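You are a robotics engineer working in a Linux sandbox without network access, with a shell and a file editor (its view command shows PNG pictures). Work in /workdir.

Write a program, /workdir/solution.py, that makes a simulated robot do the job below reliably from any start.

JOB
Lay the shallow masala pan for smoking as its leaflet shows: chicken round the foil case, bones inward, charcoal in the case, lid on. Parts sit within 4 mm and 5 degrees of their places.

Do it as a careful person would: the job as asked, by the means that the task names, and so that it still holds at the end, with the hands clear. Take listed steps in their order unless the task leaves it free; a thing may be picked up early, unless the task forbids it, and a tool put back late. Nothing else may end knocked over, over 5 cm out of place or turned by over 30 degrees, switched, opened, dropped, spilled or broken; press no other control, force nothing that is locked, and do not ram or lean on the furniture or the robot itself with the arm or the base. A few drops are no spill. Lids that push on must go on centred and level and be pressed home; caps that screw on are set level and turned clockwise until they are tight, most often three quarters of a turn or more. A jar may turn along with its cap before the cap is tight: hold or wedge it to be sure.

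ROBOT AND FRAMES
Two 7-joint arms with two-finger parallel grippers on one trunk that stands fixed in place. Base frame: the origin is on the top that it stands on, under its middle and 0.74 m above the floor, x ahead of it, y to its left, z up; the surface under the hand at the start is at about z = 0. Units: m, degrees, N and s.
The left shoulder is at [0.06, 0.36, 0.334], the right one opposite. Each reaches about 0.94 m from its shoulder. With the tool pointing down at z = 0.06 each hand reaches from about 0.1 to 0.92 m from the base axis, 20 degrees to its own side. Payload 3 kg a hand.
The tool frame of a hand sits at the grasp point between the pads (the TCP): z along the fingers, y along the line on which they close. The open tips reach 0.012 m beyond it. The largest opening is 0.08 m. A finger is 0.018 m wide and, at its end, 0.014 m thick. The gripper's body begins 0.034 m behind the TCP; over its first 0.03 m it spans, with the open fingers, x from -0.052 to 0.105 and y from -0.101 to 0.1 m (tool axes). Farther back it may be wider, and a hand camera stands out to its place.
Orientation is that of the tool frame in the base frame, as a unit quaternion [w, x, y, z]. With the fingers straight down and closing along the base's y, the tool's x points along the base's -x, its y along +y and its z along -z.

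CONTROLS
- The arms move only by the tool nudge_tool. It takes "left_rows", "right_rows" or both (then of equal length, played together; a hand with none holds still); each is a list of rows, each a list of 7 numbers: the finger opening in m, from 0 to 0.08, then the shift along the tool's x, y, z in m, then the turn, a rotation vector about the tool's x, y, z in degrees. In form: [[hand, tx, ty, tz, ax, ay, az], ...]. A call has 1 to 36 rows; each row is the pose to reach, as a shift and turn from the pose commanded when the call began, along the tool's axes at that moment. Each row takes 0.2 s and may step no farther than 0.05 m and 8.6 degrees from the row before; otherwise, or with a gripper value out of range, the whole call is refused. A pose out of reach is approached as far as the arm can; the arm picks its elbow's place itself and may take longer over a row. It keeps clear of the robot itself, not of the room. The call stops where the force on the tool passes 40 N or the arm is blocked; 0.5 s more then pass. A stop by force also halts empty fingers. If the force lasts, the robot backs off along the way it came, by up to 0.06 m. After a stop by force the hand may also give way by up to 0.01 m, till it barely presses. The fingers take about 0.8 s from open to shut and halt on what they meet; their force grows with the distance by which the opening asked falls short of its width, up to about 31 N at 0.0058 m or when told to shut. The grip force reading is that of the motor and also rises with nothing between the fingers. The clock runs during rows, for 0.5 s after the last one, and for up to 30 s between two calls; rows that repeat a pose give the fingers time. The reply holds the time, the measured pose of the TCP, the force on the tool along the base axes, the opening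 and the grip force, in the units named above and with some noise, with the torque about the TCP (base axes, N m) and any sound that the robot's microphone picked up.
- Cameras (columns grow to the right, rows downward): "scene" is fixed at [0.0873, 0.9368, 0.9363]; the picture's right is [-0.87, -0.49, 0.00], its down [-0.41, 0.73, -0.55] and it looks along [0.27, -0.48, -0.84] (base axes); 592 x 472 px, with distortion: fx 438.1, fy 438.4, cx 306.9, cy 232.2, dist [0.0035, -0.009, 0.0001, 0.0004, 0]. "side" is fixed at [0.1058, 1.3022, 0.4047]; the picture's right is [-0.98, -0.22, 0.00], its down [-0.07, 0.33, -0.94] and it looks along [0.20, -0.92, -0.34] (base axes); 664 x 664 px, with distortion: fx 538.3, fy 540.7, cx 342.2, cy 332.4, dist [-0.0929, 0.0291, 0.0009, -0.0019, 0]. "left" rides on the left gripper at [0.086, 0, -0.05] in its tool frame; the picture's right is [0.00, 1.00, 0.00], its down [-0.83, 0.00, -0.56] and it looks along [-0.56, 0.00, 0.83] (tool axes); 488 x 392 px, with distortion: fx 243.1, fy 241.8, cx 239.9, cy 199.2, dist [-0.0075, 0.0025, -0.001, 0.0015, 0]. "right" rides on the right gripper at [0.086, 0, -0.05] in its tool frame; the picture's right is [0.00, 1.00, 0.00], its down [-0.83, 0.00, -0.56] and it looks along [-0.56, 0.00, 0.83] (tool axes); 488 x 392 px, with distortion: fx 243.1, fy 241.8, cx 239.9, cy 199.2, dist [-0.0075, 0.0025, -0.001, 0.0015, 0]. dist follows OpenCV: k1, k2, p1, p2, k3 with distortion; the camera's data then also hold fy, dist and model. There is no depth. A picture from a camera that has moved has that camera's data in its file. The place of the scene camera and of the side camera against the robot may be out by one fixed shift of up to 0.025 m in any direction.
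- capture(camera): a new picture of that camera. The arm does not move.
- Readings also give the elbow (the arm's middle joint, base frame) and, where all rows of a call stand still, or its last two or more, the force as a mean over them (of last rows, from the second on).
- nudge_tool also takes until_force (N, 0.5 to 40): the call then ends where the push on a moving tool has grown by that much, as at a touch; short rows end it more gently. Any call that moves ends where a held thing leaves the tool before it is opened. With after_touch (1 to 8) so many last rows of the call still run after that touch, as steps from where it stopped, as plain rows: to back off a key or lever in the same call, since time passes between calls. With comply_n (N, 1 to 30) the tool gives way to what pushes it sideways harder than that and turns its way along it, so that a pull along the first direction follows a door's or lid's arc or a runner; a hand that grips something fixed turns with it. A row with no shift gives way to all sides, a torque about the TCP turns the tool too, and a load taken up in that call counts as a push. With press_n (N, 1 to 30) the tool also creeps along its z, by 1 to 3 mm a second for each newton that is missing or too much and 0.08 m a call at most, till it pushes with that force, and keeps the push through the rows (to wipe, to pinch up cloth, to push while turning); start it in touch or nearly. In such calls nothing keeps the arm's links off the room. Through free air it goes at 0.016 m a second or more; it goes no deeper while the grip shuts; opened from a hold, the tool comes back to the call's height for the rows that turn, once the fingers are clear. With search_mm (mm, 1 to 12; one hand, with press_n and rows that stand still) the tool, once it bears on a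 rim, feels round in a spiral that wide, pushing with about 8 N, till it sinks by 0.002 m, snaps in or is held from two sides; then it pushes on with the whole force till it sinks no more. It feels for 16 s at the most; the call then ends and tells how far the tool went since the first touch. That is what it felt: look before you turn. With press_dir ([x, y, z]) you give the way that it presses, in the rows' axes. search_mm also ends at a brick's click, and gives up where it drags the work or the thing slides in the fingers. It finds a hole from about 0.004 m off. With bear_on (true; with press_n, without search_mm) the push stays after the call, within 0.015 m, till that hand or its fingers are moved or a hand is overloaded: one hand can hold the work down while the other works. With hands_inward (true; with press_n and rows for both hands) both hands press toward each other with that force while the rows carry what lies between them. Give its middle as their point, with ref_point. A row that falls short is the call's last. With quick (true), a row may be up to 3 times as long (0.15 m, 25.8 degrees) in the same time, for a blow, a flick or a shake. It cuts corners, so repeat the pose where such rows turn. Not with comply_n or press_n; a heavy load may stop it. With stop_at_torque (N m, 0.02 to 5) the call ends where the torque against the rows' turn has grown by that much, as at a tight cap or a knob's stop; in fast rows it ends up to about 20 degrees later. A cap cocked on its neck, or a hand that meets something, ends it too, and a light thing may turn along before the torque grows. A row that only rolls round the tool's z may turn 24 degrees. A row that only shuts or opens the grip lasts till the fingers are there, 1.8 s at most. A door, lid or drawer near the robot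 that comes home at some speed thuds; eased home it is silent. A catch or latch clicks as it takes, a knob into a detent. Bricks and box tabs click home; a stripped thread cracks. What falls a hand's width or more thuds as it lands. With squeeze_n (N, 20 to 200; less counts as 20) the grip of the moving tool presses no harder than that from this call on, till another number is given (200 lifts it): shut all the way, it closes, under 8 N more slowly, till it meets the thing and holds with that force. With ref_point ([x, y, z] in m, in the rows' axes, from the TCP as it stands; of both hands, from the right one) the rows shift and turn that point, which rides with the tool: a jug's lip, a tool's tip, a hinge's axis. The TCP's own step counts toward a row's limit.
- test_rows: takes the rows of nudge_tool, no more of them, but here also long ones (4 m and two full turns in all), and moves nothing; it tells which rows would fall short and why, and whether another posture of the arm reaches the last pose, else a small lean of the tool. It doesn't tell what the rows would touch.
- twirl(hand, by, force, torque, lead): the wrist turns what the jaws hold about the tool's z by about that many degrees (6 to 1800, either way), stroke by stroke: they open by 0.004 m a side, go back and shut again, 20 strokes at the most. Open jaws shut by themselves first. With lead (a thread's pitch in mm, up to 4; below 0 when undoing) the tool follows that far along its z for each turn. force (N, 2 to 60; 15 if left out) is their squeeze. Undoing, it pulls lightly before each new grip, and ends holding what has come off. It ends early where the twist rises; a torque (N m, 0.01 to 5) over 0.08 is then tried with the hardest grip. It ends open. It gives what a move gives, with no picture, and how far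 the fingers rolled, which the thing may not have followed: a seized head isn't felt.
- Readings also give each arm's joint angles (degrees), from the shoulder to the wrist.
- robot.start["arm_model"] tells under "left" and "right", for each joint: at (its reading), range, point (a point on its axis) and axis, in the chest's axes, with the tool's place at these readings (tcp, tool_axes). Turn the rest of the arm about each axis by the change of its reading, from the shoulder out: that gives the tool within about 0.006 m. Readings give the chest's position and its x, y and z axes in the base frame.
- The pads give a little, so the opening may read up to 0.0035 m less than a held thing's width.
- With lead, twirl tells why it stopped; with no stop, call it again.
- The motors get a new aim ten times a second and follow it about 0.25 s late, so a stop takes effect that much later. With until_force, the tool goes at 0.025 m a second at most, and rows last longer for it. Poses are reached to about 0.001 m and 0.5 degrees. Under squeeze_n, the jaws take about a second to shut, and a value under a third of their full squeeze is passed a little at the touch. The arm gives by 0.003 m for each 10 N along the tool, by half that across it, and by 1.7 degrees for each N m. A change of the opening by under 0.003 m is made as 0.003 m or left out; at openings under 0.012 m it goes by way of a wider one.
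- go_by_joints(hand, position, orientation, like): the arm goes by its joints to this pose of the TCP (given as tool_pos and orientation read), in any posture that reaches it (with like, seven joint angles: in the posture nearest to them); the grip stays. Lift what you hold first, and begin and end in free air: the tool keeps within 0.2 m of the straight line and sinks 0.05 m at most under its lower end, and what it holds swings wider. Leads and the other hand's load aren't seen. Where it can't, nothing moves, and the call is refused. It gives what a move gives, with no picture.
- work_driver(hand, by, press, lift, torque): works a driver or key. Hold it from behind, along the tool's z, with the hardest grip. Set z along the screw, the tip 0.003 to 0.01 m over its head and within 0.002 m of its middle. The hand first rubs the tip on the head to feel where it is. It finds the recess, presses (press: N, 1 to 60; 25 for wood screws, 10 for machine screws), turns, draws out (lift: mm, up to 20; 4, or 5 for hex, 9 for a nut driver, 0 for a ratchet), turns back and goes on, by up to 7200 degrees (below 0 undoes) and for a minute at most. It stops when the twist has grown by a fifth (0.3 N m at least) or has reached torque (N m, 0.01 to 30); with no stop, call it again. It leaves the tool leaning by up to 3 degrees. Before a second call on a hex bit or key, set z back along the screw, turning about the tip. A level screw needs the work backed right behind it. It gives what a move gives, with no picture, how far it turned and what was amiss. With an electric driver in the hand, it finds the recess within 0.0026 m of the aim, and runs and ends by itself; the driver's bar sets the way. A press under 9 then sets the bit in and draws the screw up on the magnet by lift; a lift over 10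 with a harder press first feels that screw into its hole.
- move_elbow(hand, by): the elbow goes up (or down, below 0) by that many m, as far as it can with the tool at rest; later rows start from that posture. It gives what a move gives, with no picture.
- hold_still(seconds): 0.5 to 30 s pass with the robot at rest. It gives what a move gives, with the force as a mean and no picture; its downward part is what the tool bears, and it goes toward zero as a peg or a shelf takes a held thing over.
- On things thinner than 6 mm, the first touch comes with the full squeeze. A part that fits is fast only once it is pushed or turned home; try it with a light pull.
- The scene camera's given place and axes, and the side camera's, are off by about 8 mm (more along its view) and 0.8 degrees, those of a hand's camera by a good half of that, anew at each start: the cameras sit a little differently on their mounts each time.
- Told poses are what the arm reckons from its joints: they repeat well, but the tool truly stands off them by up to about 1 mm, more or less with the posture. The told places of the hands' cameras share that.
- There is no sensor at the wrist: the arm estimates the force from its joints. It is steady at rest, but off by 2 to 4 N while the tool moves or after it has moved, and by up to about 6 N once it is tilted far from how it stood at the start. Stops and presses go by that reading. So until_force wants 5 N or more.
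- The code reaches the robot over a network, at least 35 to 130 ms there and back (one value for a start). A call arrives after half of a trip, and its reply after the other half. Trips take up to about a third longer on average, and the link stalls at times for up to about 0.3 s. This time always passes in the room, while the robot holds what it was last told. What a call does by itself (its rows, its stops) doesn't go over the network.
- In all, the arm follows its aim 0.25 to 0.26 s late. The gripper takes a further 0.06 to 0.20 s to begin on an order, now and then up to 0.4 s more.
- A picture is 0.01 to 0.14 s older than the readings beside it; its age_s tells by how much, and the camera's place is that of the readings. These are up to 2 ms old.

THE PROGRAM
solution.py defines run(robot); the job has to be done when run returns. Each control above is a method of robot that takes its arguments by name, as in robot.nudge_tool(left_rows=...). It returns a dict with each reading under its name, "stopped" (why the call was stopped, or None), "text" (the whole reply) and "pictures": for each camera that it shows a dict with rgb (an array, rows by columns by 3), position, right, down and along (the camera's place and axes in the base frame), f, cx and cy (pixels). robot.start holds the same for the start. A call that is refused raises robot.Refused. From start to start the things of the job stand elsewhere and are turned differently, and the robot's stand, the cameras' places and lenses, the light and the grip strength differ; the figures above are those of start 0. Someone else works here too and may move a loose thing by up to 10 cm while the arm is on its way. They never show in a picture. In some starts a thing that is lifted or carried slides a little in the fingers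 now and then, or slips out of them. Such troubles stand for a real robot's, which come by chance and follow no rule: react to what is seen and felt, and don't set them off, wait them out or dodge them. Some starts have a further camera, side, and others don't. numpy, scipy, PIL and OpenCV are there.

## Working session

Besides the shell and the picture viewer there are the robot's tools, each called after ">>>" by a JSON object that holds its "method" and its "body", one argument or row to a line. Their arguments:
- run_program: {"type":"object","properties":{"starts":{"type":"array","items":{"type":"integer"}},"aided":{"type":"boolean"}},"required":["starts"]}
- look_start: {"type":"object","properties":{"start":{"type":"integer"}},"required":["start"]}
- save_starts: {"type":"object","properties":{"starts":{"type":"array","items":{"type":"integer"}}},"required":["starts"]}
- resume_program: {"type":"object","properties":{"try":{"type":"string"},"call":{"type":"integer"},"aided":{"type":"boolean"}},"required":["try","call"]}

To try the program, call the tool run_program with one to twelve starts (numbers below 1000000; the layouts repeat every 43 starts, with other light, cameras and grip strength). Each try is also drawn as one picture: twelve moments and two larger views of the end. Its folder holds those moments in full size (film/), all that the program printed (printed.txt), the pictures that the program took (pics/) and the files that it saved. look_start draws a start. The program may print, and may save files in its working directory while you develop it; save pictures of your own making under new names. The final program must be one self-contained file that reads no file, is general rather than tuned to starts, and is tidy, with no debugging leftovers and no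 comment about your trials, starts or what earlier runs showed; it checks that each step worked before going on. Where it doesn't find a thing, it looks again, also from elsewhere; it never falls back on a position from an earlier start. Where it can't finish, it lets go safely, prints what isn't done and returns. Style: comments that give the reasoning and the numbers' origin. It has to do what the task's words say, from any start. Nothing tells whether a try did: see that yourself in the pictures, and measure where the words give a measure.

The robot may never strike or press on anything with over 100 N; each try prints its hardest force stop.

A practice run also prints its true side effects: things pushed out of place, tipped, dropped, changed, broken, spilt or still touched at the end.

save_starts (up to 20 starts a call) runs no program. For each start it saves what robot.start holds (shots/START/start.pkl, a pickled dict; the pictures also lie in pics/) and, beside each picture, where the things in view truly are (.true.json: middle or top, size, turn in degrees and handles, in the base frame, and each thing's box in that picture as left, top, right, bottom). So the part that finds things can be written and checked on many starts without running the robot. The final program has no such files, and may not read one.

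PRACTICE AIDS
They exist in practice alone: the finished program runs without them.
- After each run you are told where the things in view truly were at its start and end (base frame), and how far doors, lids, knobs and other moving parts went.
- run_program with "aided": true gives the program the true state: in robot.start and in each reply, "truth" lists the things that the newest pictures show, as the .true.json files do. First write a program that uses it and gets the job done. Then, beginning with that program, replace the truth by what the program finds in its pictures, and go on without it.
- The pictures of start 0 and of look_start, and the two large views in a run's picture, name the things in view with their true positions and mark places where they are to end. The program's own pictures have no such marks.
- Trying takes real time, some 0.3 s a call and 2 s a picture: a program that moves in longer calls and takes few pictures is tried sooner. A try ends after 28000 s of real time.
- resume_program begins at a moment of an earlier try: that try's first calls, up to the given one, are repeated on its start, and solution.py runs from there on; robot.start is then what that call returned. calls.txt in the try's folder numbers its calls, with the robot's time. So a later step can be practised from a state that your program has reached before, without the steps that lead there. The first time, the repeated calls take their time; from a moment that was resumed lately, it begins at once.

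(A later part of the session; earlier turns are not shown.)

>>> {"method": "run_program", "body": {
  "starts": [11,29,5,14],
  "aided": true
}}

```text
start 11: the program ran to its end; ended at 813 s after 688 calls; force stops 1, the hardest at 47 N; side effects: none; picture: runs/030_start11/film.png
truly, at the start (base frame, m): shallow masala pan middle [0.3, 0.464, 0.038], turned -1.0 degrees; marinated drumstick middle [0.263, 0.807, 0.019], turned -8.0 degrees; marinated drumstick middle [0.259, 0.739, 0.019], turned -8.0 degrees; marinated thigh chunk middle [0.253, 0.671, 0.02], turned -8.0 degrees; marinated drumstick middle [0.361, 0.8, 0.019], turned -4.0 degrees; marinated drumstick middle [0.356, 0.732, 0.019], turned -4.0 degrees; marinated thigh chunk middle [0.351, 0.664, 0.02], turned -4.0 degrees; marinated drumstick middle [0.459, 0.793, 0.019], turned 0.0 degrees; marinated drumstick middle [0.454, 0.725, 0.019], turned 0.0 degrees; marinated thigh chunk middle [0.449, 0.657, 0.02], turned 0.0 degrees; pleated foil case middle [0.556, 0.354, 0.015], turned 68.0 degrees; charcoal chunk middle [0.659, 0.229, 0.012], turned 151.0 degrees; domed pan lid middle [0.249, 0.154, 0.029], turned 163.0 degrees; green tikka cube middle [0.446, -0.055, 0.026], turned -83.0 degrees; orange tikka cube middle [0.378, -0.055, 0.026], turned -97.0 degrees; green tikka cube middle [0.446, -0.125, 0.026], turned -97.0 degrees
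truly, at the end (base frame, m): shallow masala pan middle [0.299, 0.466, 0.038], turned -1.0 degrees; marinated drumstick middle [0.369, 0.482, 0.023], turned 11.0 degrees; marinated drumstick middle [0.344, 0.528, 0.023], turned 50.0 degrees; marinated thigh chunk middle [0.296, 0.555, 0.024], turned 85.0 degrees; marinated drumstick middle [0.252, 0.524, 0.023], turned 129.0 degrees; marinated drumstick middle [0.225, 0.485, 0.023], turned 175.0 degrees; marinated thigh chunk middle [0.223, 0.43, 0.024], turned -151.0 degrees; marinated drumstick middle [0.267, 0.4, 0.023], turned -109.0 degrees; marinated drumstick middle [0.319, 0.399, 0.023], turned -71.0 degrees; marinated thigh chunk middle [0.367, 0.428, 0.024], turned -32.0 degrees; pleated foil case middle [0.297, 0.47, 0.023], turned 158.0 degrees; charcoal chunk middle [0.295, 0.468, 0.028], turned -1.0 degrees; domed pan lid middle [0.299, 0.466, 0.096], turned -126.0 degrees; steel chicken tray middle [0.355, 0.731, 0.006], turned -94.0 degrees; smoking leaflet middle [0.629, 0.65, 0.133], turned -90.0 degrees; three-armed handle middle [0.337, -0.66, 0.016], turned -90.0 degrees
truly, parts that move: light switch rocker turns from -7 (shut) to 7 (open) degrees: 7 at the start, 7 to 7 on the way, 7 at the end
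drumstick: the hand was held up
drumstick: it has slipped out of the fingers
chunk: there is no way to take hold of it

start 29: the program ran to its end; ended at 227 s after 192 calls; force stops 0; side effects: none; picture: runs/030_start29/film.png
truly, at the start (base frame, m): shallow masala pan middle [0.333, 0.059, 0.038], turned -2.0 degrees; marinated drumstick middle [0.253, 0.435, 0.019], turned -6.0 degrees; marinated drumstick middle [0.251, 0.367, 0.019], turned -6.0 degrees; marinated thigh chunk middle [0.247, 0.299, 0.02], turned -6.0 degrees; marinated drumstick middle [0.351, 0.431, 0.019], turned -2.0 degrees; marinated drumstick middle [0.349, 0.364, 0.019], turned -2.0 degrees; marinated thigh chunk middle [0.345, 0.296, 0.02], turned -2.0 degrees; marinated drumstick middle [0.449, 0.428, 0.019], turned 2.0 degrees; marinated drumstick middle [0.446, 0.36, 0.019], turned 2.0 degrees; marinated thigh chunk middle [0.443, 0.292, 0.02], turned 2.0 degrees; pleated foil case middle [0.596, -0.287, 0.015], turned 135.0 degrees; charcoal chunk middle [0.637, -0.117, 0.012], turned 110.0 degrees; domed pan lid middle [0.352, -0.246, 0.029], turned -104.0 degrees; steel chicken tray middle [0.347, 0.362, 0.006], turned -92.0 degrees; smoking leaflet middle [0.628, 0.237, 0.133], turned -91.0 degrees; light switch rocker middle [0.733, 0.35, 0.453], turned to 7.0 degrees (shut -7.0, open 7.0)
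truly, at the end (base frame, m): shallow masala pan middle [0.333, 0.059, 0.038], turned -2.0 degrees; marinated drumstick middle [0.253, 0.435, 0.019], turned -6.0 degrees; marinated drumstick middle [0.251, 0.367, 0.019], turned -6.0 degrees; marinated thigh chunk middle [0.247, 0.299, 0.02], turned -6.0 degrees; marinated drumstick middle [0.351, 0.431, 0.019], turned -2.0 degrees; marinated drumstick middle [0.349, 0.364, 0.019], turned -2.0 degrees; marinated thigh chunk middle [0.345, 0.296, 0.02], turned -2.0 degrees; marinated drumstick middle [0.449, 0.428, 0.019], turned 2.0 degrees; marinated drumstick middle [0.446, 0.36, 0.019], turned 2.0 degrees; marinated thigh chunk middle [0.443, 0.292, 0.02], turned 2.0 degrees; pleated foil case middle [0.596, -0.287, 0.015], turned 135.0 degrees; charcoal chunk middle [0.637, -0.117, 0.012], turned 110.0 degrees; domed pan lid middle [0.352, -0.246, 0.029], turned -104.0 degrees; onion chunk middle [0.245, -0.455, 0.021], turned -90.0 degrees; paneer cube middle [0.312, -0.455, 0.022], turned -97.0 degrees; orange tikka cube middle [0.379, -0.455, 0.026], turned -97.0 degrees
truly, parts that move: light switch rocker turns from -7 (shut) to 7 (open) degrees: 7 at the start, 7 to 7 on the way, 7 at the end; door lever turns from 0 (shut) to 40 (open) degrees: -0 at the start, -0 to -0 on the way, -0 at the end; door turns from 0 (shut) to 100 (open) degrees: 0 at the start, 0 to 0 on the way, 0 at the end
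Not done: the foil case is nowhere to be seen

start 5: the program ran to its end; ended at 299 s after 238 calls; force stops 0; side effects: none; picture: runs/030_start5/film.png
truly, at the start (base frame, m): shallow masala pan middle [0.324, 0.451, 0.038], turned 3.0 degrees; marinated drumstick middle [0.231, 0.828, 0.019], turned -12.0 degrees; marinated drumstick middle [0.221, 0.761, 0.019], turned -12.0 degrees; marinated thigh chunk middle [0.21, 0.693, 0.02], turned -12.0 degrees; marinated drumstick middle [0.328, 0.814, 0.019], turned -8.0 degrees; marinated drumstick middle [0.318, 0.746, 0.019], turned -8.0 degrees; marinated thigh chunk middle [0.307, 0.679, 0.02], turned -8.0 degrees; marinated drumstick middle [0.425, 0.799, 0.019], turned -4.0 degrees; marinated drumstick middle [0.415, 0.732, 0.019], turned -4.0 degrees; marinated thigh chunk middle [0.404, 0.665, 0.02], turned -4.0 degrees; pleated foil case middle [0.596, 0.245, 0.015], turned 0.0 degrees; charcoal chunk middle [0.56, 0.363, 0.012], turned 146.0 degrees; domed pan lid middle [0.317, 0.155, 0.029], turned -90.0 degrees; green tikka cube middle [0.446, -0.055, 0.026], turned -83.0 degrees; green tikka cube middle [0.446, -0.125, 0.026], turned -97.0 degrees; orange tikka cube middle [0.379, -0.055, 0.026], turned -97.0 degrees
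truly, at the end (base frame, m): shallow masala pan middle [0.324, 0.451, 0.038], turned 3.0 degrees; marinated drumstick middle [0.231, 0.828, 0.019], turned -12.0 degrees; marinated drumstick middle [0.221, 0.761, 0.019], turned -12.0 degrees; marinated thigh chunk middle [0.21, 0.693, 0.02], turned -12.0 degrees; marinated drumstick middle [0.328, 0.814, 0.019], turned -8.0 degrees; marinated drumstick middle [0.318, 0.746, 0.019], turned -8.0 degrees; marinated thigh chunk middle [0.307, 0.679, 0.02], turned -8.0 degrees; marinated drumstick middle [0.425, 0.799, 0.019], turned -4.0 degrees; marinated drumstick middle [0.415, 0.732, 0.019], turned -4.0 degrees; marinated thigh chunk middle [0.404, 0.665, 0.02], turned -4.0 degrees; pleated foil case middle [0.667, 0.258, 0.015], turned -2.0 degrees; charcoal chunk middle [0.56, 0.363, 0.012], turned 146.0 degrees; domed pan lid middle [0.317, 0.155, 0.029], turned -90.0 degrees; paneer cube middle [0.312, -0.125, 0.022], turned -90.0 degrees; onion chunk middle [0.245, -0.125, 0.021], turned -83.0 degrees; paneer cube middle [0.312, -0.055, 0.022], turned -97.0 degrees
truly, parts that move: light switch rocker turns from -7 (shut) to 7 (open) degrees: 7 at the start, 7 to 7 on the way, 7 at the end
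foil case: the fingers closed to 0.000 m, not 0.062
foil case: there is no way to take hold of it
Not done: the foil case is nowhere to be seen

start 14: the program ran to its end; ended at 451 s after 317 calls; force stops 0; side effects: none; picture: runs/030_start14/film.png
truly, at the start (base frame, m): shallow masala pan middle [0.33, 0.46, 0.038], turned -3.0 degrees; marinated drumstick middle [0.202, 0.809, 0.019], turned -3.0 degrees; marinated drumstick middle [0.204, 0.741, 0.019], turned -3.0 degrees; marinated thigh chunk middle [0.204, 0.673, 0.02], turned -3.0 degrees; marinated drumstick middle [0.3, 0.811, 0.019], turned 1.0 degrees; marinated drumstick middle [0.302, 0.743, 0.019], turned 1.0 degrees; marinated thigh chunk middle [0.302, 0.675, 0.02], turned 1.0 degrees; marinated drumstick middle [0.398, 0.813, 0.019], turned 5.0 degrees; marinated drumstick middle [0.4, 0.745, 0.019], turned 5.0 degrees; marinated thigh chunk middle [0.4, 0.677, 0.02], turned 5.0 degrees; pleated foil case middle [0.647, 0.23, 0.015], turned 21.0 degrees; charcoal chunk middle [0.615, 0.319, 0.012], turned -117.0 degrees; domed pan lid middle [0.381, 0.136, 0.029], turned 85.0 degrees; green tikka cube middle [0.446, -0.055, 0.026], turned -83.0 degrees; green tikka cube middle [0.446, -0.125, 0.026], turned -97.0 degrees; orange tikka cube middle [0.379, -0.055, 0.026], turned -97.0 degrees
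truly, at the end (base frame, m): shallow masala pan middle [0.331, 0.46, 0.038], turned -3.0 degrees; marinated drumstick middle [0.407, 0.469, 0.023], turned 8.0 degrees; marinated drumstick middle [0.204, 0.741, 0.019], turned -3.0 degrees; marinated thigh chunk middle [0.204, 0.673, 0.02], turned -3.0 degrees; marinated drumstick middle [0.468, 0.515, 0.015], turned -109.0 degrees; marinated drumstick middle [0.302, 0.743, 0.019], turned 1.0 degrees; marinated thigh chunk middle [0.302, 0.675, 0.02], turned 1.0 degrees; marinated drumstick middle [0.398, 0.813, 0.019], turned 5.0 degrees; marinated drumstick middle [0.4, 0.745, 0.019], turned 5.0 degrees; marinated thigh chunk middle [0.4, 0.677, 0.02], turned 5.0 degrees; pleated foil case middle [0.333, 0.46, 0.023], turned 153.0 degrees; charcoal chunk middle [0.615, 0.319, 0.012], turned -117.0 degrees; domed pan lid middle [0.381, 0.136, 0.029], turned 85.0 degrees; paneer cube middle [0.312, -0.125, 0.022], turned -90.0 degrees; onion chunk middle [0.245, -0.125, 0.021], turned -83.0 degrees; paneer cube middle [0.312, -0.055, 0.022], turned -97.0 degrees
truly, parts that move: light switch rocker turns from -7 (shut) to 7 (open) degrees: 7 at the start, 7 to 7 on the way, 7 at the end
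drumstick: it has slipped out of the fingers
Not done: the drumstick is nowhere to be seen
```

```bash
cd /workdir; cat > sm.sh <<'E'
#!/bin/bash
# sm.sh RUN : one line per laid thing, and troubles
for d in runs/$1*; do echo "== $d $(tail -1 $d/dev.txt)"; sed 's/np.float64//g' $d/dev.txt | grep -E "LAID|!!|FIND|passed its limit" | grep -v '!! advance' | awk -v s="$(grep SURVEYED $d/dev.txt | cut -d' ' -f1)" '$1>s || /!!/' | sed -E 's/ [0-9]+s +/ /; s/seen \[ *([^ ]+) +([^ ]+) +[^ ]+ *\] \[ *[^ ]+ +[^ ]+ +([^ ]+) *\]/s(\1 \2 \3)/; s/TRUE \[ *([^ ]+) +([^ ]+) +[^ ]+ *\] yaw ([^ ]+) tilt ([0-9]+)/T(\1 \2 \3 t\4)/; s/LAID //; s/drumstick/dr/; s/nudge.*STOPPED.*/40N/' | cut -c1-90 | paste -sd'|' ; done
E
chmod +x sm.sh; ./sm.sh 030
```

```text
== runs/030_start11 688 813s END real 631 cpu 88
97 foil case s(-0.8 -0.2 0.) T(1. -1. 0 t0)|140 dr s(-0.8 -0.2 0.6) T(-1.9 -0.6 1 t0)|168 !! set_down the hand was held up match 1.98|169 FIND dr|169 FIND pan|204 dr s(-0.3 -1.4 2.1) T(-0.9 -2.3 2 t0)|228 40N|228 !! set_down it has slipped out of the fingers match 2.15|230 FIND dr|230 FIND tray|308 dr s(0.5 2.2 0.3) T(-0.4 1.8 0 t0)|337 dr s(0.6 -0.3 2.) T(0.8 -0.4 2 t0)|364 dr s(-0.6 -0.1 0.4) T(-0.8 -0.4 1 t0)|396 chunk s(1. 1.2 -2.5) T(0. 0.5 -1 t0)|452 chunk s(-0.7 0.1 -0.5) T(-2.1 -0.8 0 t0)|510 chunk s(-0.2 2. -0.3) T(-0.7 1.1 -1 t0)|521 FIND chunk|521 FIND pan|614 FIND pan|627 FIND pan|655 charcoal s(-0.1 -2.5 -0.5) T(0. -2. 0 t0)|688 lid s(0.6 1.1 0.) T(0. 0. 0 t0)
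== runs/030_start14 317 451s END real 335 cpu 94
98 foil case s(-0.8 -0. 0.) T(-1.3 -1.5 0 t0)|126 dr s(2.5 -0.7 0.9) T(0.8 -0.3 1 t0)|143 !! set_down it has slipped out of the fingers match 1.08|144 FIND dr|144 FIND tray|317 !! find the dr is nowhere to be seen match 0.57|317 !! lay the dr is nowhere to be seen match 0.57
== runs/030_start29 192 227s END real 131 cpu 14
19 FIND pan|38 FIND lid|43 FIND foil case|52 !! confirm there is no view of [ 0.6  -0.29  0.02] match 0.19|57 !! confirm there is no view of [ 0.6  -0.29  0.02] match 0.18|188 !! confirm there is no view of [ 0.59 -0.29  0.02] match 0.16|192 !! find the foil case is nowhere to be seen match 0.21|192 !! survey the foil case is nowhere to be seen match 0.21
== runs/030_start5 238 299s END real 202 cpu 44
80 !! take the fingers closed to 0.000 m, not 0.062 match 0.64|82 FIND foil case|89 FIND foil case|238 !! find the foil case is nowhere to be seen match 0.50|238 !! lay the foil case is nowhere to be seen match 0.50
```

```bash
cd /workdir && ls && wc -l src/* && cat src/10_base* src/20_motion*
```

```text
__pycache__
a1.py
a2.py
a3.py
a4.py
a5.py
a6.py
a7.py
a8.py
a9.py
aik.py
build.sh
c1.py
c2.py
c3.py
c4.py
c5.py
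c5.txt
c6.py
c7.py
c8.py
c9.py
coalmatch.py
d1.py
d10.py
d11.py
d12.py
d2.py
d3.py
d4.py
d5.py
d6.py
d7.py
d8.py
d9.py
dl.sh
dry.py
dump.py
dv.py
e1.py
e10.py
e11.py
e12.py
e2.py
e20.py
e21.py
e22.py
e23.py
e3.py
e4.py
e5.py
e6.py
e7.py
e8.py
e9.py
exp.sh
fake.py
final.py
holds.py
hull.py
hull2.py
hull3.py
leaf1.npy
lib.py
models.pkl
models2.pkl
mont.py
mounts026.pkl
pics
reach.py
rect.py
runs
shapefit.py
shapefit2.py
shapes.pkl
shots
show.py
sm.sh
solution.py
src
src_old1
start0
t1.py
t2.py
t3.py
t4.py
t5.py
truth.py
v
x_probe.py
z1.py
    1 src/00_dev.py
  119 src/10_base.py
  335 src/20_motion.py
  151 src/30_picture.py
   89 src/31_shapes.py
   64 src/32_spotting.py
  178 src/40_things.py
  208 src/41_eyes.py
  288 src/42_cook.py
   32 src/dev_help.py
   77 src/dev_run.py
 1542 total
from collections import namedtuple
from copy import copy
from functools import cached_property

import cv2
import numpy as np
from scipy import ndimage
from scipy.optimize import least_squares
from scipy.spatial.distance import cdist
from scipy.spatial.transform import Rotation


class Failed(Exception):
    """A step that could not be done."""


class Setback(Failed):
    """A step that went amiss, and that a new look and a new try may mend."""


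# ---------------------------------------------------------------- geometry

def rot_z(degrees):
    """Turn(s) about z; an array of angles gives an array of matrices."""
    a = np.radians(degrees)
    c, s, o = np.cos(a), np.sin(a), np.zeros_like(a)
    return np.moveaxis(np.array([[c, -s, o], [s, c, o], [o, o, o + 1]]), (0, 1), (-2, -1))


def rot_y(degrees):
    a = np.radians(degrees)
    c, s, o = np.cos(a), np.sin(a), np.zeros_like(a)
    return np.moveaxis(np.array([[c, o, s], [o, o + 1, o], [-s, o, c]]), (0, 1), (-2, -1))


def rot_x(degrees):
    return rot_z(-90) @ rot_y(degrees) @ rot_z(90)


def rot_vec(radians):
    return cv2.Rodrigues(np.asarray(radians, float))[0]


class Pose:
    """A place p and a turn R. a @ b chains poses; pose(points) carries points."""

    def __init__(self, p=(0, 0, 0), R=np.eye(3)):
        self.p, self.R = np.array(p, float), np.array(R, float)

    def __matmul__(self, other):
        return Pose(self(other.p), self.R @ other.R)

    def __call__(self, points):
        return np.asarray(points) @ self.R.T + self.p

    def inv(self):
        return Pose(-self.R.T @ self.p, self.R.T)

    def shifted(self, by):
        return Pose(self.p + by, self.R)

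    def at_height(self, z):
        return Pose([self.p[0], self.p[1], z], self.R)

    def nudged(self, step):
        """Shifted by step[:3] and turned about its own origin by step[3:] (outer axes)."""
        return Pose(self.p + step[:3], rot_vec(step[3:]) @ self.R)

    def toward(self, other, count):
        """So many even steps along the straight way to another pose."""
        change = np.r_[other.p - self.p, Rotation.from_matrix(other.R @ self.R.T).as_rotvec()]
        return [self.nudged(change * (i + 1) / count) for i in range(count)]

    def gap(self, other):
        """Distance in m and angle in degrees to another pose."""
        angle = Rotation.from_matrix(self.R.T @ other.R).magnitude()
        return float(np.linalg.norm(self.p - other.p)), float(np.degrees(angle))

    @property
    def yaw(self):
        return heading(self.R[:, 0])


def heading(vector):
    return float(np.degrees(np.arctan2(vector[1], vector[0])))


def apart(a, b):
    """The level distance between two points."""
    return float(np.hypot(a[0] - b[0], a[1] - b[1]))


def flat(x, y, z, yaw=0.0):
    return Pose([x, y, z], rot_z(yaw))


def pointing_down(yaw, lean=0.0):
    """Tool axes with the fingers down and the hand's camera out toward the heading yaw.

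    A positive lean tips the hand away from that heading, which lifts the camera.
    """
    return rot_z(yaw) @ rot_y(-lean) @ np.diag([1.0, -1.0, -1.0])


def circle(radius, z, count):
    a = np.linspace(0, 2 * np.pi, count, endpoint=False)
    return np.c_[radius * np.cos(a), radius * np.sin(a), np.full(count, z)]


def segment_distance(points, a, b):
    """Distance of points (..., n, 3) from the segment(s) a-b (..., 3)."""
    a, b = np.asarray(a, float)[..., None, :], np.asarray(b, float)[..., None, :]
    t = ((points - a) * (b - a)).sum(-1) / ((b - a) ** 2).sum(-1)
    return np.linalg.norm(points - a - np.clip(t, 0, 1)[..., None] * (b - a), axis=-1)


def thinned(points, spacing):
    """One of the points for each cube of that size."""
    return points[np.unique(np.round(points / spacing), axis=0, return_index=True)[1]]


# ---------------------------------------------------------------- the arms

# The chain of start["arm_model"] with all joints at zero: axes alternate between z and y.
UPPER_ARM = np.array([0.0825, 0.0, 0.316])
FOREARM = np.array([-0.0825, 0.0, 0.384])
WRIST_TO_TCP = np.array([-0.088, 0.0, 0.207])
CAMERA_AT = np.array([0.086, 0.0, -0.05])
TIP_REACH, FINGER_HALF_WIDTH, FINGER_THICKNESS = 0.012, 0.009, 0.014
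TRAVEL_FLOOR = 0.080    # the pan's rim, the tallest loose thing, is 0.075 high
TRAVEL_GAP = 0.012      # kept from everything on a way by joints
MOST_ROWS = 36
NO_LOAD = np.zeros((0, 4))
WALL_X = 0.735          # where the top meets the wall behind it


def hand_balls(opening):
    """The hand as balls (x, y, z, radius) in the tool frame, from its given spans and from feeling its edges."""
    balls = []
    for side in (-1, 1):
        y = side * (opening / 2 + FINGER_THICKNESS / 2)
        balls += [(x, y, 0.005, 0.007) for x in (-0.003, 0.003)]
        balls += [(0, y + side * 0.001, -0.008, 0.009), (0, y + side * 0.005, -0.024, 0.011)]
    balls += [(x, y, -0.042, 0.0075) for x in (-0.0124, 0.0124) for y in np.linspace(-0.0905, 0.0905, 13)]
    balls += [(0, y, -0.072, 0.029) for y in np.linspace(-0.074, 0.074, 7)]
    balls += [(-0.036, 0, -0.066, 0.017), (-0.036, 0, -0.09, 0.017),      # cable plug
              (-0.047, 0, -0.051, 0.007),
              (0.086, 0, -0.054, 0.022), (0.055, 0, -0.075, 0.012),       # camera and its stalk
              (0, 0, -0.13, 0.046), (0, 0.065, -0.128, 0.032), (0, -0.03, -0.128, 0.03),
              (0, 0, -0.18, 0.05), (0, 0, -0.225, 0.052)]                 # flange and last joint
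    return np.array(balls)


class Arm:
    """One arm: its kinematics, its ways through the room and the calls that move it."""

    def __init__(self, robot, side, room):
        self.robot, self.side, self.room = robot, side, room
        model = robot.start["arm_model"][side]
        self.limits = np.array(model["range"], float)
        self.shoulder = np.array(robot.start["chest position"]) + model["point"][0]
        self.sense = np.sign(model["axis"][0][2])    # the left arm's z joints count backward
        self.load = NO_LOAD                          # balls round what the hand holds
        self.held_width = 0.0                        # how wide that was between the pads
        self.random = np.random.default_rng(0)
        self.reply = robot.start
        self.aim = self.pose                         # the commanded pose, from which rows count
        self.opening = min(self.width, 0.08)         # the commanded opening

    # -- readings

    @property
    def pose(self):
        w, x, y, z = self.reply[self.side + "_orientation"]
        return Pose(self.reply[self.side + "_tool_pos"], Rotation.from_quat([x, y, z, w]).as_matrix())

    @property
    def joints(self):
        return np.array(self.reply[self.side + "_joint angles"], float)

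    @property
    def width(self):
        return float(self.reply[self.side + "_grip_width"])

    def note(self, reply):
        """Take in a reply. The fingers keep squeezing, so they close up if the load is gone."""
        self.reply = reply
        if len(self.load) and self.width < self.held_width - 0.012:
            self.load, self.aim = NO_LOAD, self.pose
            raise Setback("it has slipped out of the fingers")

    # -- kinematics

    def frames(self, q):
        """TCP, tool axes, elbow and wrist for joint angles (n, 7)."""
        upper = rot_z(self.sense * q[:, 0]) @ rot_y(q[:, 1]) @ rot_z(self.sense * q[:, 2])
        fore = upper @ rot_y(q[:, 3])
        hand = fore @ rot_z(self.sense * q[:, 4]) @ rot_y(q[:, 5])
        elbow = self.shoulder + upper @ UPPER_ARM
        wrist = elbow + fore @ FOREARM
        return wrist + hand @ WRIST_TO_TCP, hand @ rot_z(self.sense * q[:, 6]), elbow, wrist

    def postures(self, pose):
        """All postures for a pose: four for each angle of the last joint, NaN where there is none."""
        q7 = np.arange(self.limits[6, 0] + 2, self.limits[6, 1], 3.0)
        hand = pose.R @ rot_z(-self.sense * q7)
        span = pose.p - hand @ WRIST_TO_TCP - self.shoulder
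        a, b = np.linalg.norm(UPPER_ARM), np.linalg.norm(FOREARM)
        found = []
        with np.errstate(invalid="ignore"):
            # The distance from shoulder to wrist fixes the elbow's bend; the same vector,
            # seen from the forearm and from the hand, then fixes the two wrist joints.
            q4 = np.degrees(np.arccos(((span ** 2).sum(1) - a * a - b * b) / (2 * a * b))
                            + np.arctan2(UPPER_ARM[0], UPPER_ARM[2]) - np.arctan2(FOREARM[0], FOREARM[2]))
            in_fore = rot_y(-q4) @ UPPER_ARM + FOREARM
            in_hand = np.einsum("nij,ni->nj", hand, span)
            for wrist_way in (1, -1):
                q6 = np.degrees(wrist_way * np.arccos(in_fore[:, 2] / np.hypot(in_hand[:, 0], in_hand[:, 2]))
                                - np.arctan2(in_hand[:, 0], in_hand[:, 2]))
                bent = np.einsum("nij,nj->ni", rot_y(q6), in_hand)
                q5 = np.degrees(np.arctan2(0, in_fore[:, 0]) - np.arctan2(bent[:, 1], bent[:, 0]))
                upper = hand @ rot_y(-q6) @ rot_z(-q5) @ rot_y(-q4)
                for way in (1, -1):
                    q1 = np.degrees(np.arctan2(way * upper[:, 1, 2], way * upper[:, 0, 2]))
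                    q2 = way * np.degrees(np.arccos(upper[:, 2, 2]))
                    q3 = np.degrees(np.arctan2(way * upper[:, 2, 1], -way * upper[:, 2, 0]))
                    found.append(np.c_[self.sense * q1, q2, self.sense * q3, q4, self.sense * q5, q6, q7])
        middle = self.limits.mean(1)
        return (np.vstack(found) - middle + 180) % 360 - 180 + middle

    def slack(self, q):
        """Degrees to the nearest joint limit."""
        return np.nan_to_num(np.minimum(q - self.limits[:, 0], self.limits[:, 1] - q).min(-1), nan=-1.0)

    # -- clearance

    def balls(self, q, hand):
        """Centres (n, m, 3) and radii of the hand's balls and of those round forearm and upper arm."""
        tcp, axes, elbow, wrist = self.frames(q)
        joint7 = tcp - axes[:, :, 2] * WRIST_TO_TCP[2]
        links = [(wrist + joint7) / 2] + [wrist + (elbow - wrist) * t for t in (0, 0.15, 0.3, 0.5, 0.75, 1)]
        links.append((elbow + self.shoulder) / 2)
        centres = np.concatenate([tcp[:, None] + np.einsum("nij,mj->nmi", axes, hand[:, :3]),
                                  np.stack(links, 1)], 1)
        # The wrist and the forearm's lower part bulge to one side, hence their larger balls.
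        return centres, np.r_[hand[:, 3], 0.06, 0.085, 0.09, 0.075, 0.075, 0.08, 0.11, 0.08]

    def clearance(self, q, load=None, floor=TRAVEL_FLOOR):
        """The least gap of each posture to the room, the other arm and this arm itself.

        The hand is to stay above the given floor, the links always above the loose things.
        """
        hand = np.vstack([self.load if load is None else load, hand_balls(0.08)])
        centres, radii = self.balls(q, hand)
        floors = np.where(np.arange(len(radii)) < len(hand), floor, TRAVEL_FLOOR)
        gaps = np.minimum(self.room.distance(centres), centres[..., 2] - floors) - radii
        other = self.room.arms["right" if self.side == "left" else "left"]
        theirs, their_radii = other.balls(other.joints[None], hand_balls(0.08))
        big = their_radii > 0.019
        between = cdist(centres.reshape(-1, 3), theirs[0, big]) - their_radii[big]
        gaps = np.minimum(gaps, between.min(1).reshape(gaps.shape) - radii - 0.02)
        gaps = np.minimum(gaps, segment_distance(centres, other.shoulder * [1, 1, 0], other.shoulder) - 0.13 - radii)

        # Against itself only the hand and the wrist count: the joint limits part the rest.
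        outer, outer_radii = centres[:, :-6], radii[:-6]
        cross = rot_z(self.sense * q[:, 0]) @ np.array([0, 0.065, 0])
        foot = self.shoulder * [1, 1, 0.1]
        _, _, elbow, wrist = self.frames(q)
        own = np.minimum.reduce([
            segment_distance(outer, self.shoulder * [1, 1, 0], self.shoulder) - 0.075,
            segment_distance(outer, foot - [0.01, 0, 0], foot - [0.08, 0, 0]) - 0.10,
            segment_distance(outer, self.shoulder - cross, self.shoulder + cross) - 0.07,
            segment_distance(outer, np.broadcast_to(self.shoulder, elbow.shape), elbow) - 0.07]) - outer_radii
        palm = len(hand) - 2
        folded = segment_distance(centres[:, :palm], elbow, wrist + (elbow - wrist) * 0.2) - 0.07 - radii[:palm]
        return np.minimum.reduce([gaps.min(1), own.min(1), folded.min(1)])

    # -- planning

    def options(self, stroke, load=None):
        """Postures at stroke[0] from which the arm can follow the stroke's poses, with their costs.

        Near its own column the arm has little slack, and no one posture reaches all of
        the pan; so each stroke gets the posture that keeps farthest from the limits.
        """
        poses = [stroke[0]]
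        for a, b in zip(stroke, stroke[1:]):
            poses += a.toward(b, int(np.ceil(a.gap(b)[0] / 0.03 + 1e-6)))
        after = None
        for i, pose in reversed(list(enumerate(poses))):
            q = self.postures(pose)
            q = q[self.slack(q) > 1.5]
            if len(q) and i == 0:
                q = q[self.clearance(q, load) > TRAVEL_GAP]
            elif len(q):
                q = q[self.clearance(q, NO_LOAD, floor=-1.0) > 0.002]
            # Slack beyond 15 degrees gains nothing; an elbow swung far to the side is awkward.
            cost = 12 * np.maximum(0, 15 - self.slack(q)) + 2 * np.maximum(0, np.abs(q[:, 1]) - 55)
            if after is not None:
                swing = np.abs(q[:, None] - after[0]).max(-1)
                onward = np.maximum(after[1], cost[:, None]) + np.where(swing < 22, swing ** 2 / 10, np.inf)
                cost = onward.min(1, initial=np.inf)
            after = q[np.isfinite(cost)], cost[np.isfinite(cost)]
        return after

    def effort(self, stroke, load=None):
        """How awkward a stroke is at best; infinite if the arm can't do it."""
        return self.options(stroke, load)[1].min(initial=np.inf)

    def way_is_free(self, a, b, gap):
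        q = np.linspace(a, b, int(np.abs(b - a).max() / 2.5) + 2)
        if self.clearance(q[::4]).min() < gap or self.clearance(q).min() < gap:
            return False
        # What is carried stays within 60 degrees of hanging straight down.
        return not len(self.load) or self.frames(q)[1][:, 2, 2].max() < -np.cos(np.radians(60))

    def plan(self, goal):
        """A free way in joint space: two random trees grown toward each other, then shortened."""
        start = self.joints
        gap = min(TRAVEL_GAP, self.clearance(np.array([start, goal])).min() - 0.002)
        way = [start, goal] if self.way_is_free(start, goal, gap) else None
        trees = [[[start]], [[goal]]]
        for turn in range(0 if way else 600):
            sample = start + (goal - start) * self.random.random() + self.random.normal(0, 12 + turn / 8, 7)
            sample = np.clip(sample, self.limits[:, 0] + 10, self.limits[:, 1] - 10)
            if self.clearance(sample[None])[0] < TRAVEL_GAP:
                continue
            joined = []
            for tree in trees:
                branch = min(tree, key=lambda b: np.abs(b[-1] - sample).sum())
                if self.way_is_free(branch[-1], sample, gap):
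                    tree.append(branch + [sample])
                    joined.append(branch)
            if len(joined) == 2:
                way = joined[0] + [sample] + joined[1][::-1]
                break
        i = 0
        while way and i + 2 < len(way):
            if self.way_is_free(way[i], way[i + 2], gap):
                del way[i + 1]
            else:
                i += 1
        return way

    # -- moving

    def travel(self, stroke):
        """Go by joints to stroke[0], in a posture from which the arm can follow the whole stroke."""
        distance, angle = self.aim.gap(stroke[0])
        if distance < 0.02 and angle < 15 and self.can_follow(stroke) and self.move(stroke[0]):
            return
        postures, cost = self.options(stroke)
        for _ in range(8):
            if not np.isfinite(cost).any():
                break
            goal = postures[np.argmin(cost + 0.35 * np.abs(postures - self.joints).sum(1))]
            alike = np.abs(postures - goal).max(1) < 30
            way = self.plan(goal)
            if way and not self.follow(way):
                cost[alike] += 40
                continue
            if way and self.move(stroke[0]) and (len(stroke) == 1 or self.can_follow(stroke[1:])):
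                return
            cost[alike] = np.inf
        raise Setback("the %s arm finds no way to %s" % (self.side, stroke[-1].p.round(3)))

    def follow(self, way):
        """Follow a way in joint space; False if the arm has left it.

        go_by_joints picks its own way on a long move, so it is led in short legs. Where it
        refuses a leg, rows take the hand along the same line and the arm places the elbow.
        """
        legs = [way[0]]
        for a, b in zip(way, way[1:]):
            legs += list(np.linspace(a, b, int(np.ceil(np.abs(b - a).max() / 35 + 1e-6)) + 1)[1:])
        for a, b in zip(legs, legs[1:]):
            if np.abs(self.joints - a).max() > 25:
                return False
            poses = [Pose(p, R) for p, R in zip(*self.frames(np.linspace(a, b, 4)[1:])[:2])]
            x, y, z, w = Rotation.from_matrix(poses[-1].R).as_quat().tolist()
            try:
                self.note(self.robot.go_by_joints(hand=self.side, position=poses[-1].p.tolist(),
                                                  orientation=[w, x, y, z], like=b.tolist()))
                self.aim = self.pose
            except self.robot.Refused:
                if not self.move(*poses):
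                    return False
            if self.reply["stopped"]:
                return False
        return True

    def steps(self, poses, step):
        """Even steps along straight lines from the commanded pose through the given ones."""
        steps = []
        for a, b in zip([self.aim, *poses], poses):
            distance, angle = a.gap(b)
            steps += a.toward(b, int(max(1, np.ceil(distance / step), np.ceil(angle / 7))))
        return steps

    def rows(self, steps):
        rows = [self.aim.inv() @ step for step in steps]
        return {self.side + "_rows": [[self.opening, *row.p.tolist(),
                                       *Rotation.from_matrix(row.R).as_rotvec(degrees=True).tolist()] for row in rows]}

    def can_follow(self, poses):
        reply = self.robot.test_rows(**self.rows(self.steps(poses, 0.03)[:MOST_ROWS]))
        return "every row is in reach" in reply["text"]

    def move(self, *poses, step=0.03, **limits):
        """Move in straight lines; False if the tool was stopped or fell short."""
        steps = self.steps(poses, step)
        for first in range(0, len(steps), MOST_ROWS):
            part = steps[first:first + MOST_ROWS]
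            self.note(self.robot.nudge_tool(**self.rows(part), **limits))
            distance, angle = self.pose.gap(part[-1])
            if self.reply["stopped"] or distance > 0.003 or angle > 2:
                self.aim = self.pose
                return False
            self.aim = part[-1]
        return True

    def set_grip(self, opening, **limits):
        self.opening = float(np.clip(opening, 0.0, 0.08))
        self.reply = self.robot.nudge_tool(**{self.side + "_rows": [[self.opening] + [0.0] * 6] * 2}, **limits)


def leaflet_distance(points):
    """A leaflet is a wedge behind its lower edge: 0.42 wide, 0.265 high, leaning back by 30 degrees."""
    x, y, z = np.moveaxis(points, -1, 0)
    outside = np.stack([0.5 * z - 0.866 * x, np.abs(y) - 0.21, z - 0.265])
    return np.linalg.norm(np.maximum(outside, 0), axis=0) + np.minimum(outside.max(0), 0)


class Room:
    """What the arms must keep clear of, beyond the top and the loose things on it."""

    def __init__(self, robot):
        self.arms = {side: Arm(robot, side, self) for side in ("left", "right")}
        self.leaflets = []

    def distance(self, points):
        x, z = points[..., 0], points[..., 2]
        # The switch stands 0.015 out of the wall, from 0.38 up.
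        gaps = WALL_X - x - 0.015 * (z > 0.33)
        # The mast rises from a clamp between the arms and leans back.
        gaps = np.minimum(gaps, segment_distance(points, [0, 0, 0], [-0.15, 0, 1.0]) - 0.09)
        # Until the leaflets have been seen, one may stand anywhere along the wall.
        seen = [leaflet.inv()(points) for leaflet in self.leaflets]
        return np.minimum.reduce([gaps, *map(leaflet_distance, seen or [points * [1, 0, 1] - [0.51, 0, 0]])])

    def hides(self, point, camera):
        """Whether a leaflet stands between the two."""
        sight = np.linspace(camera, point, 100)
        return any(leaflet_distance(leaflet.inv()(sight)).min() < 0 for leaflet in self.leaflets)
```

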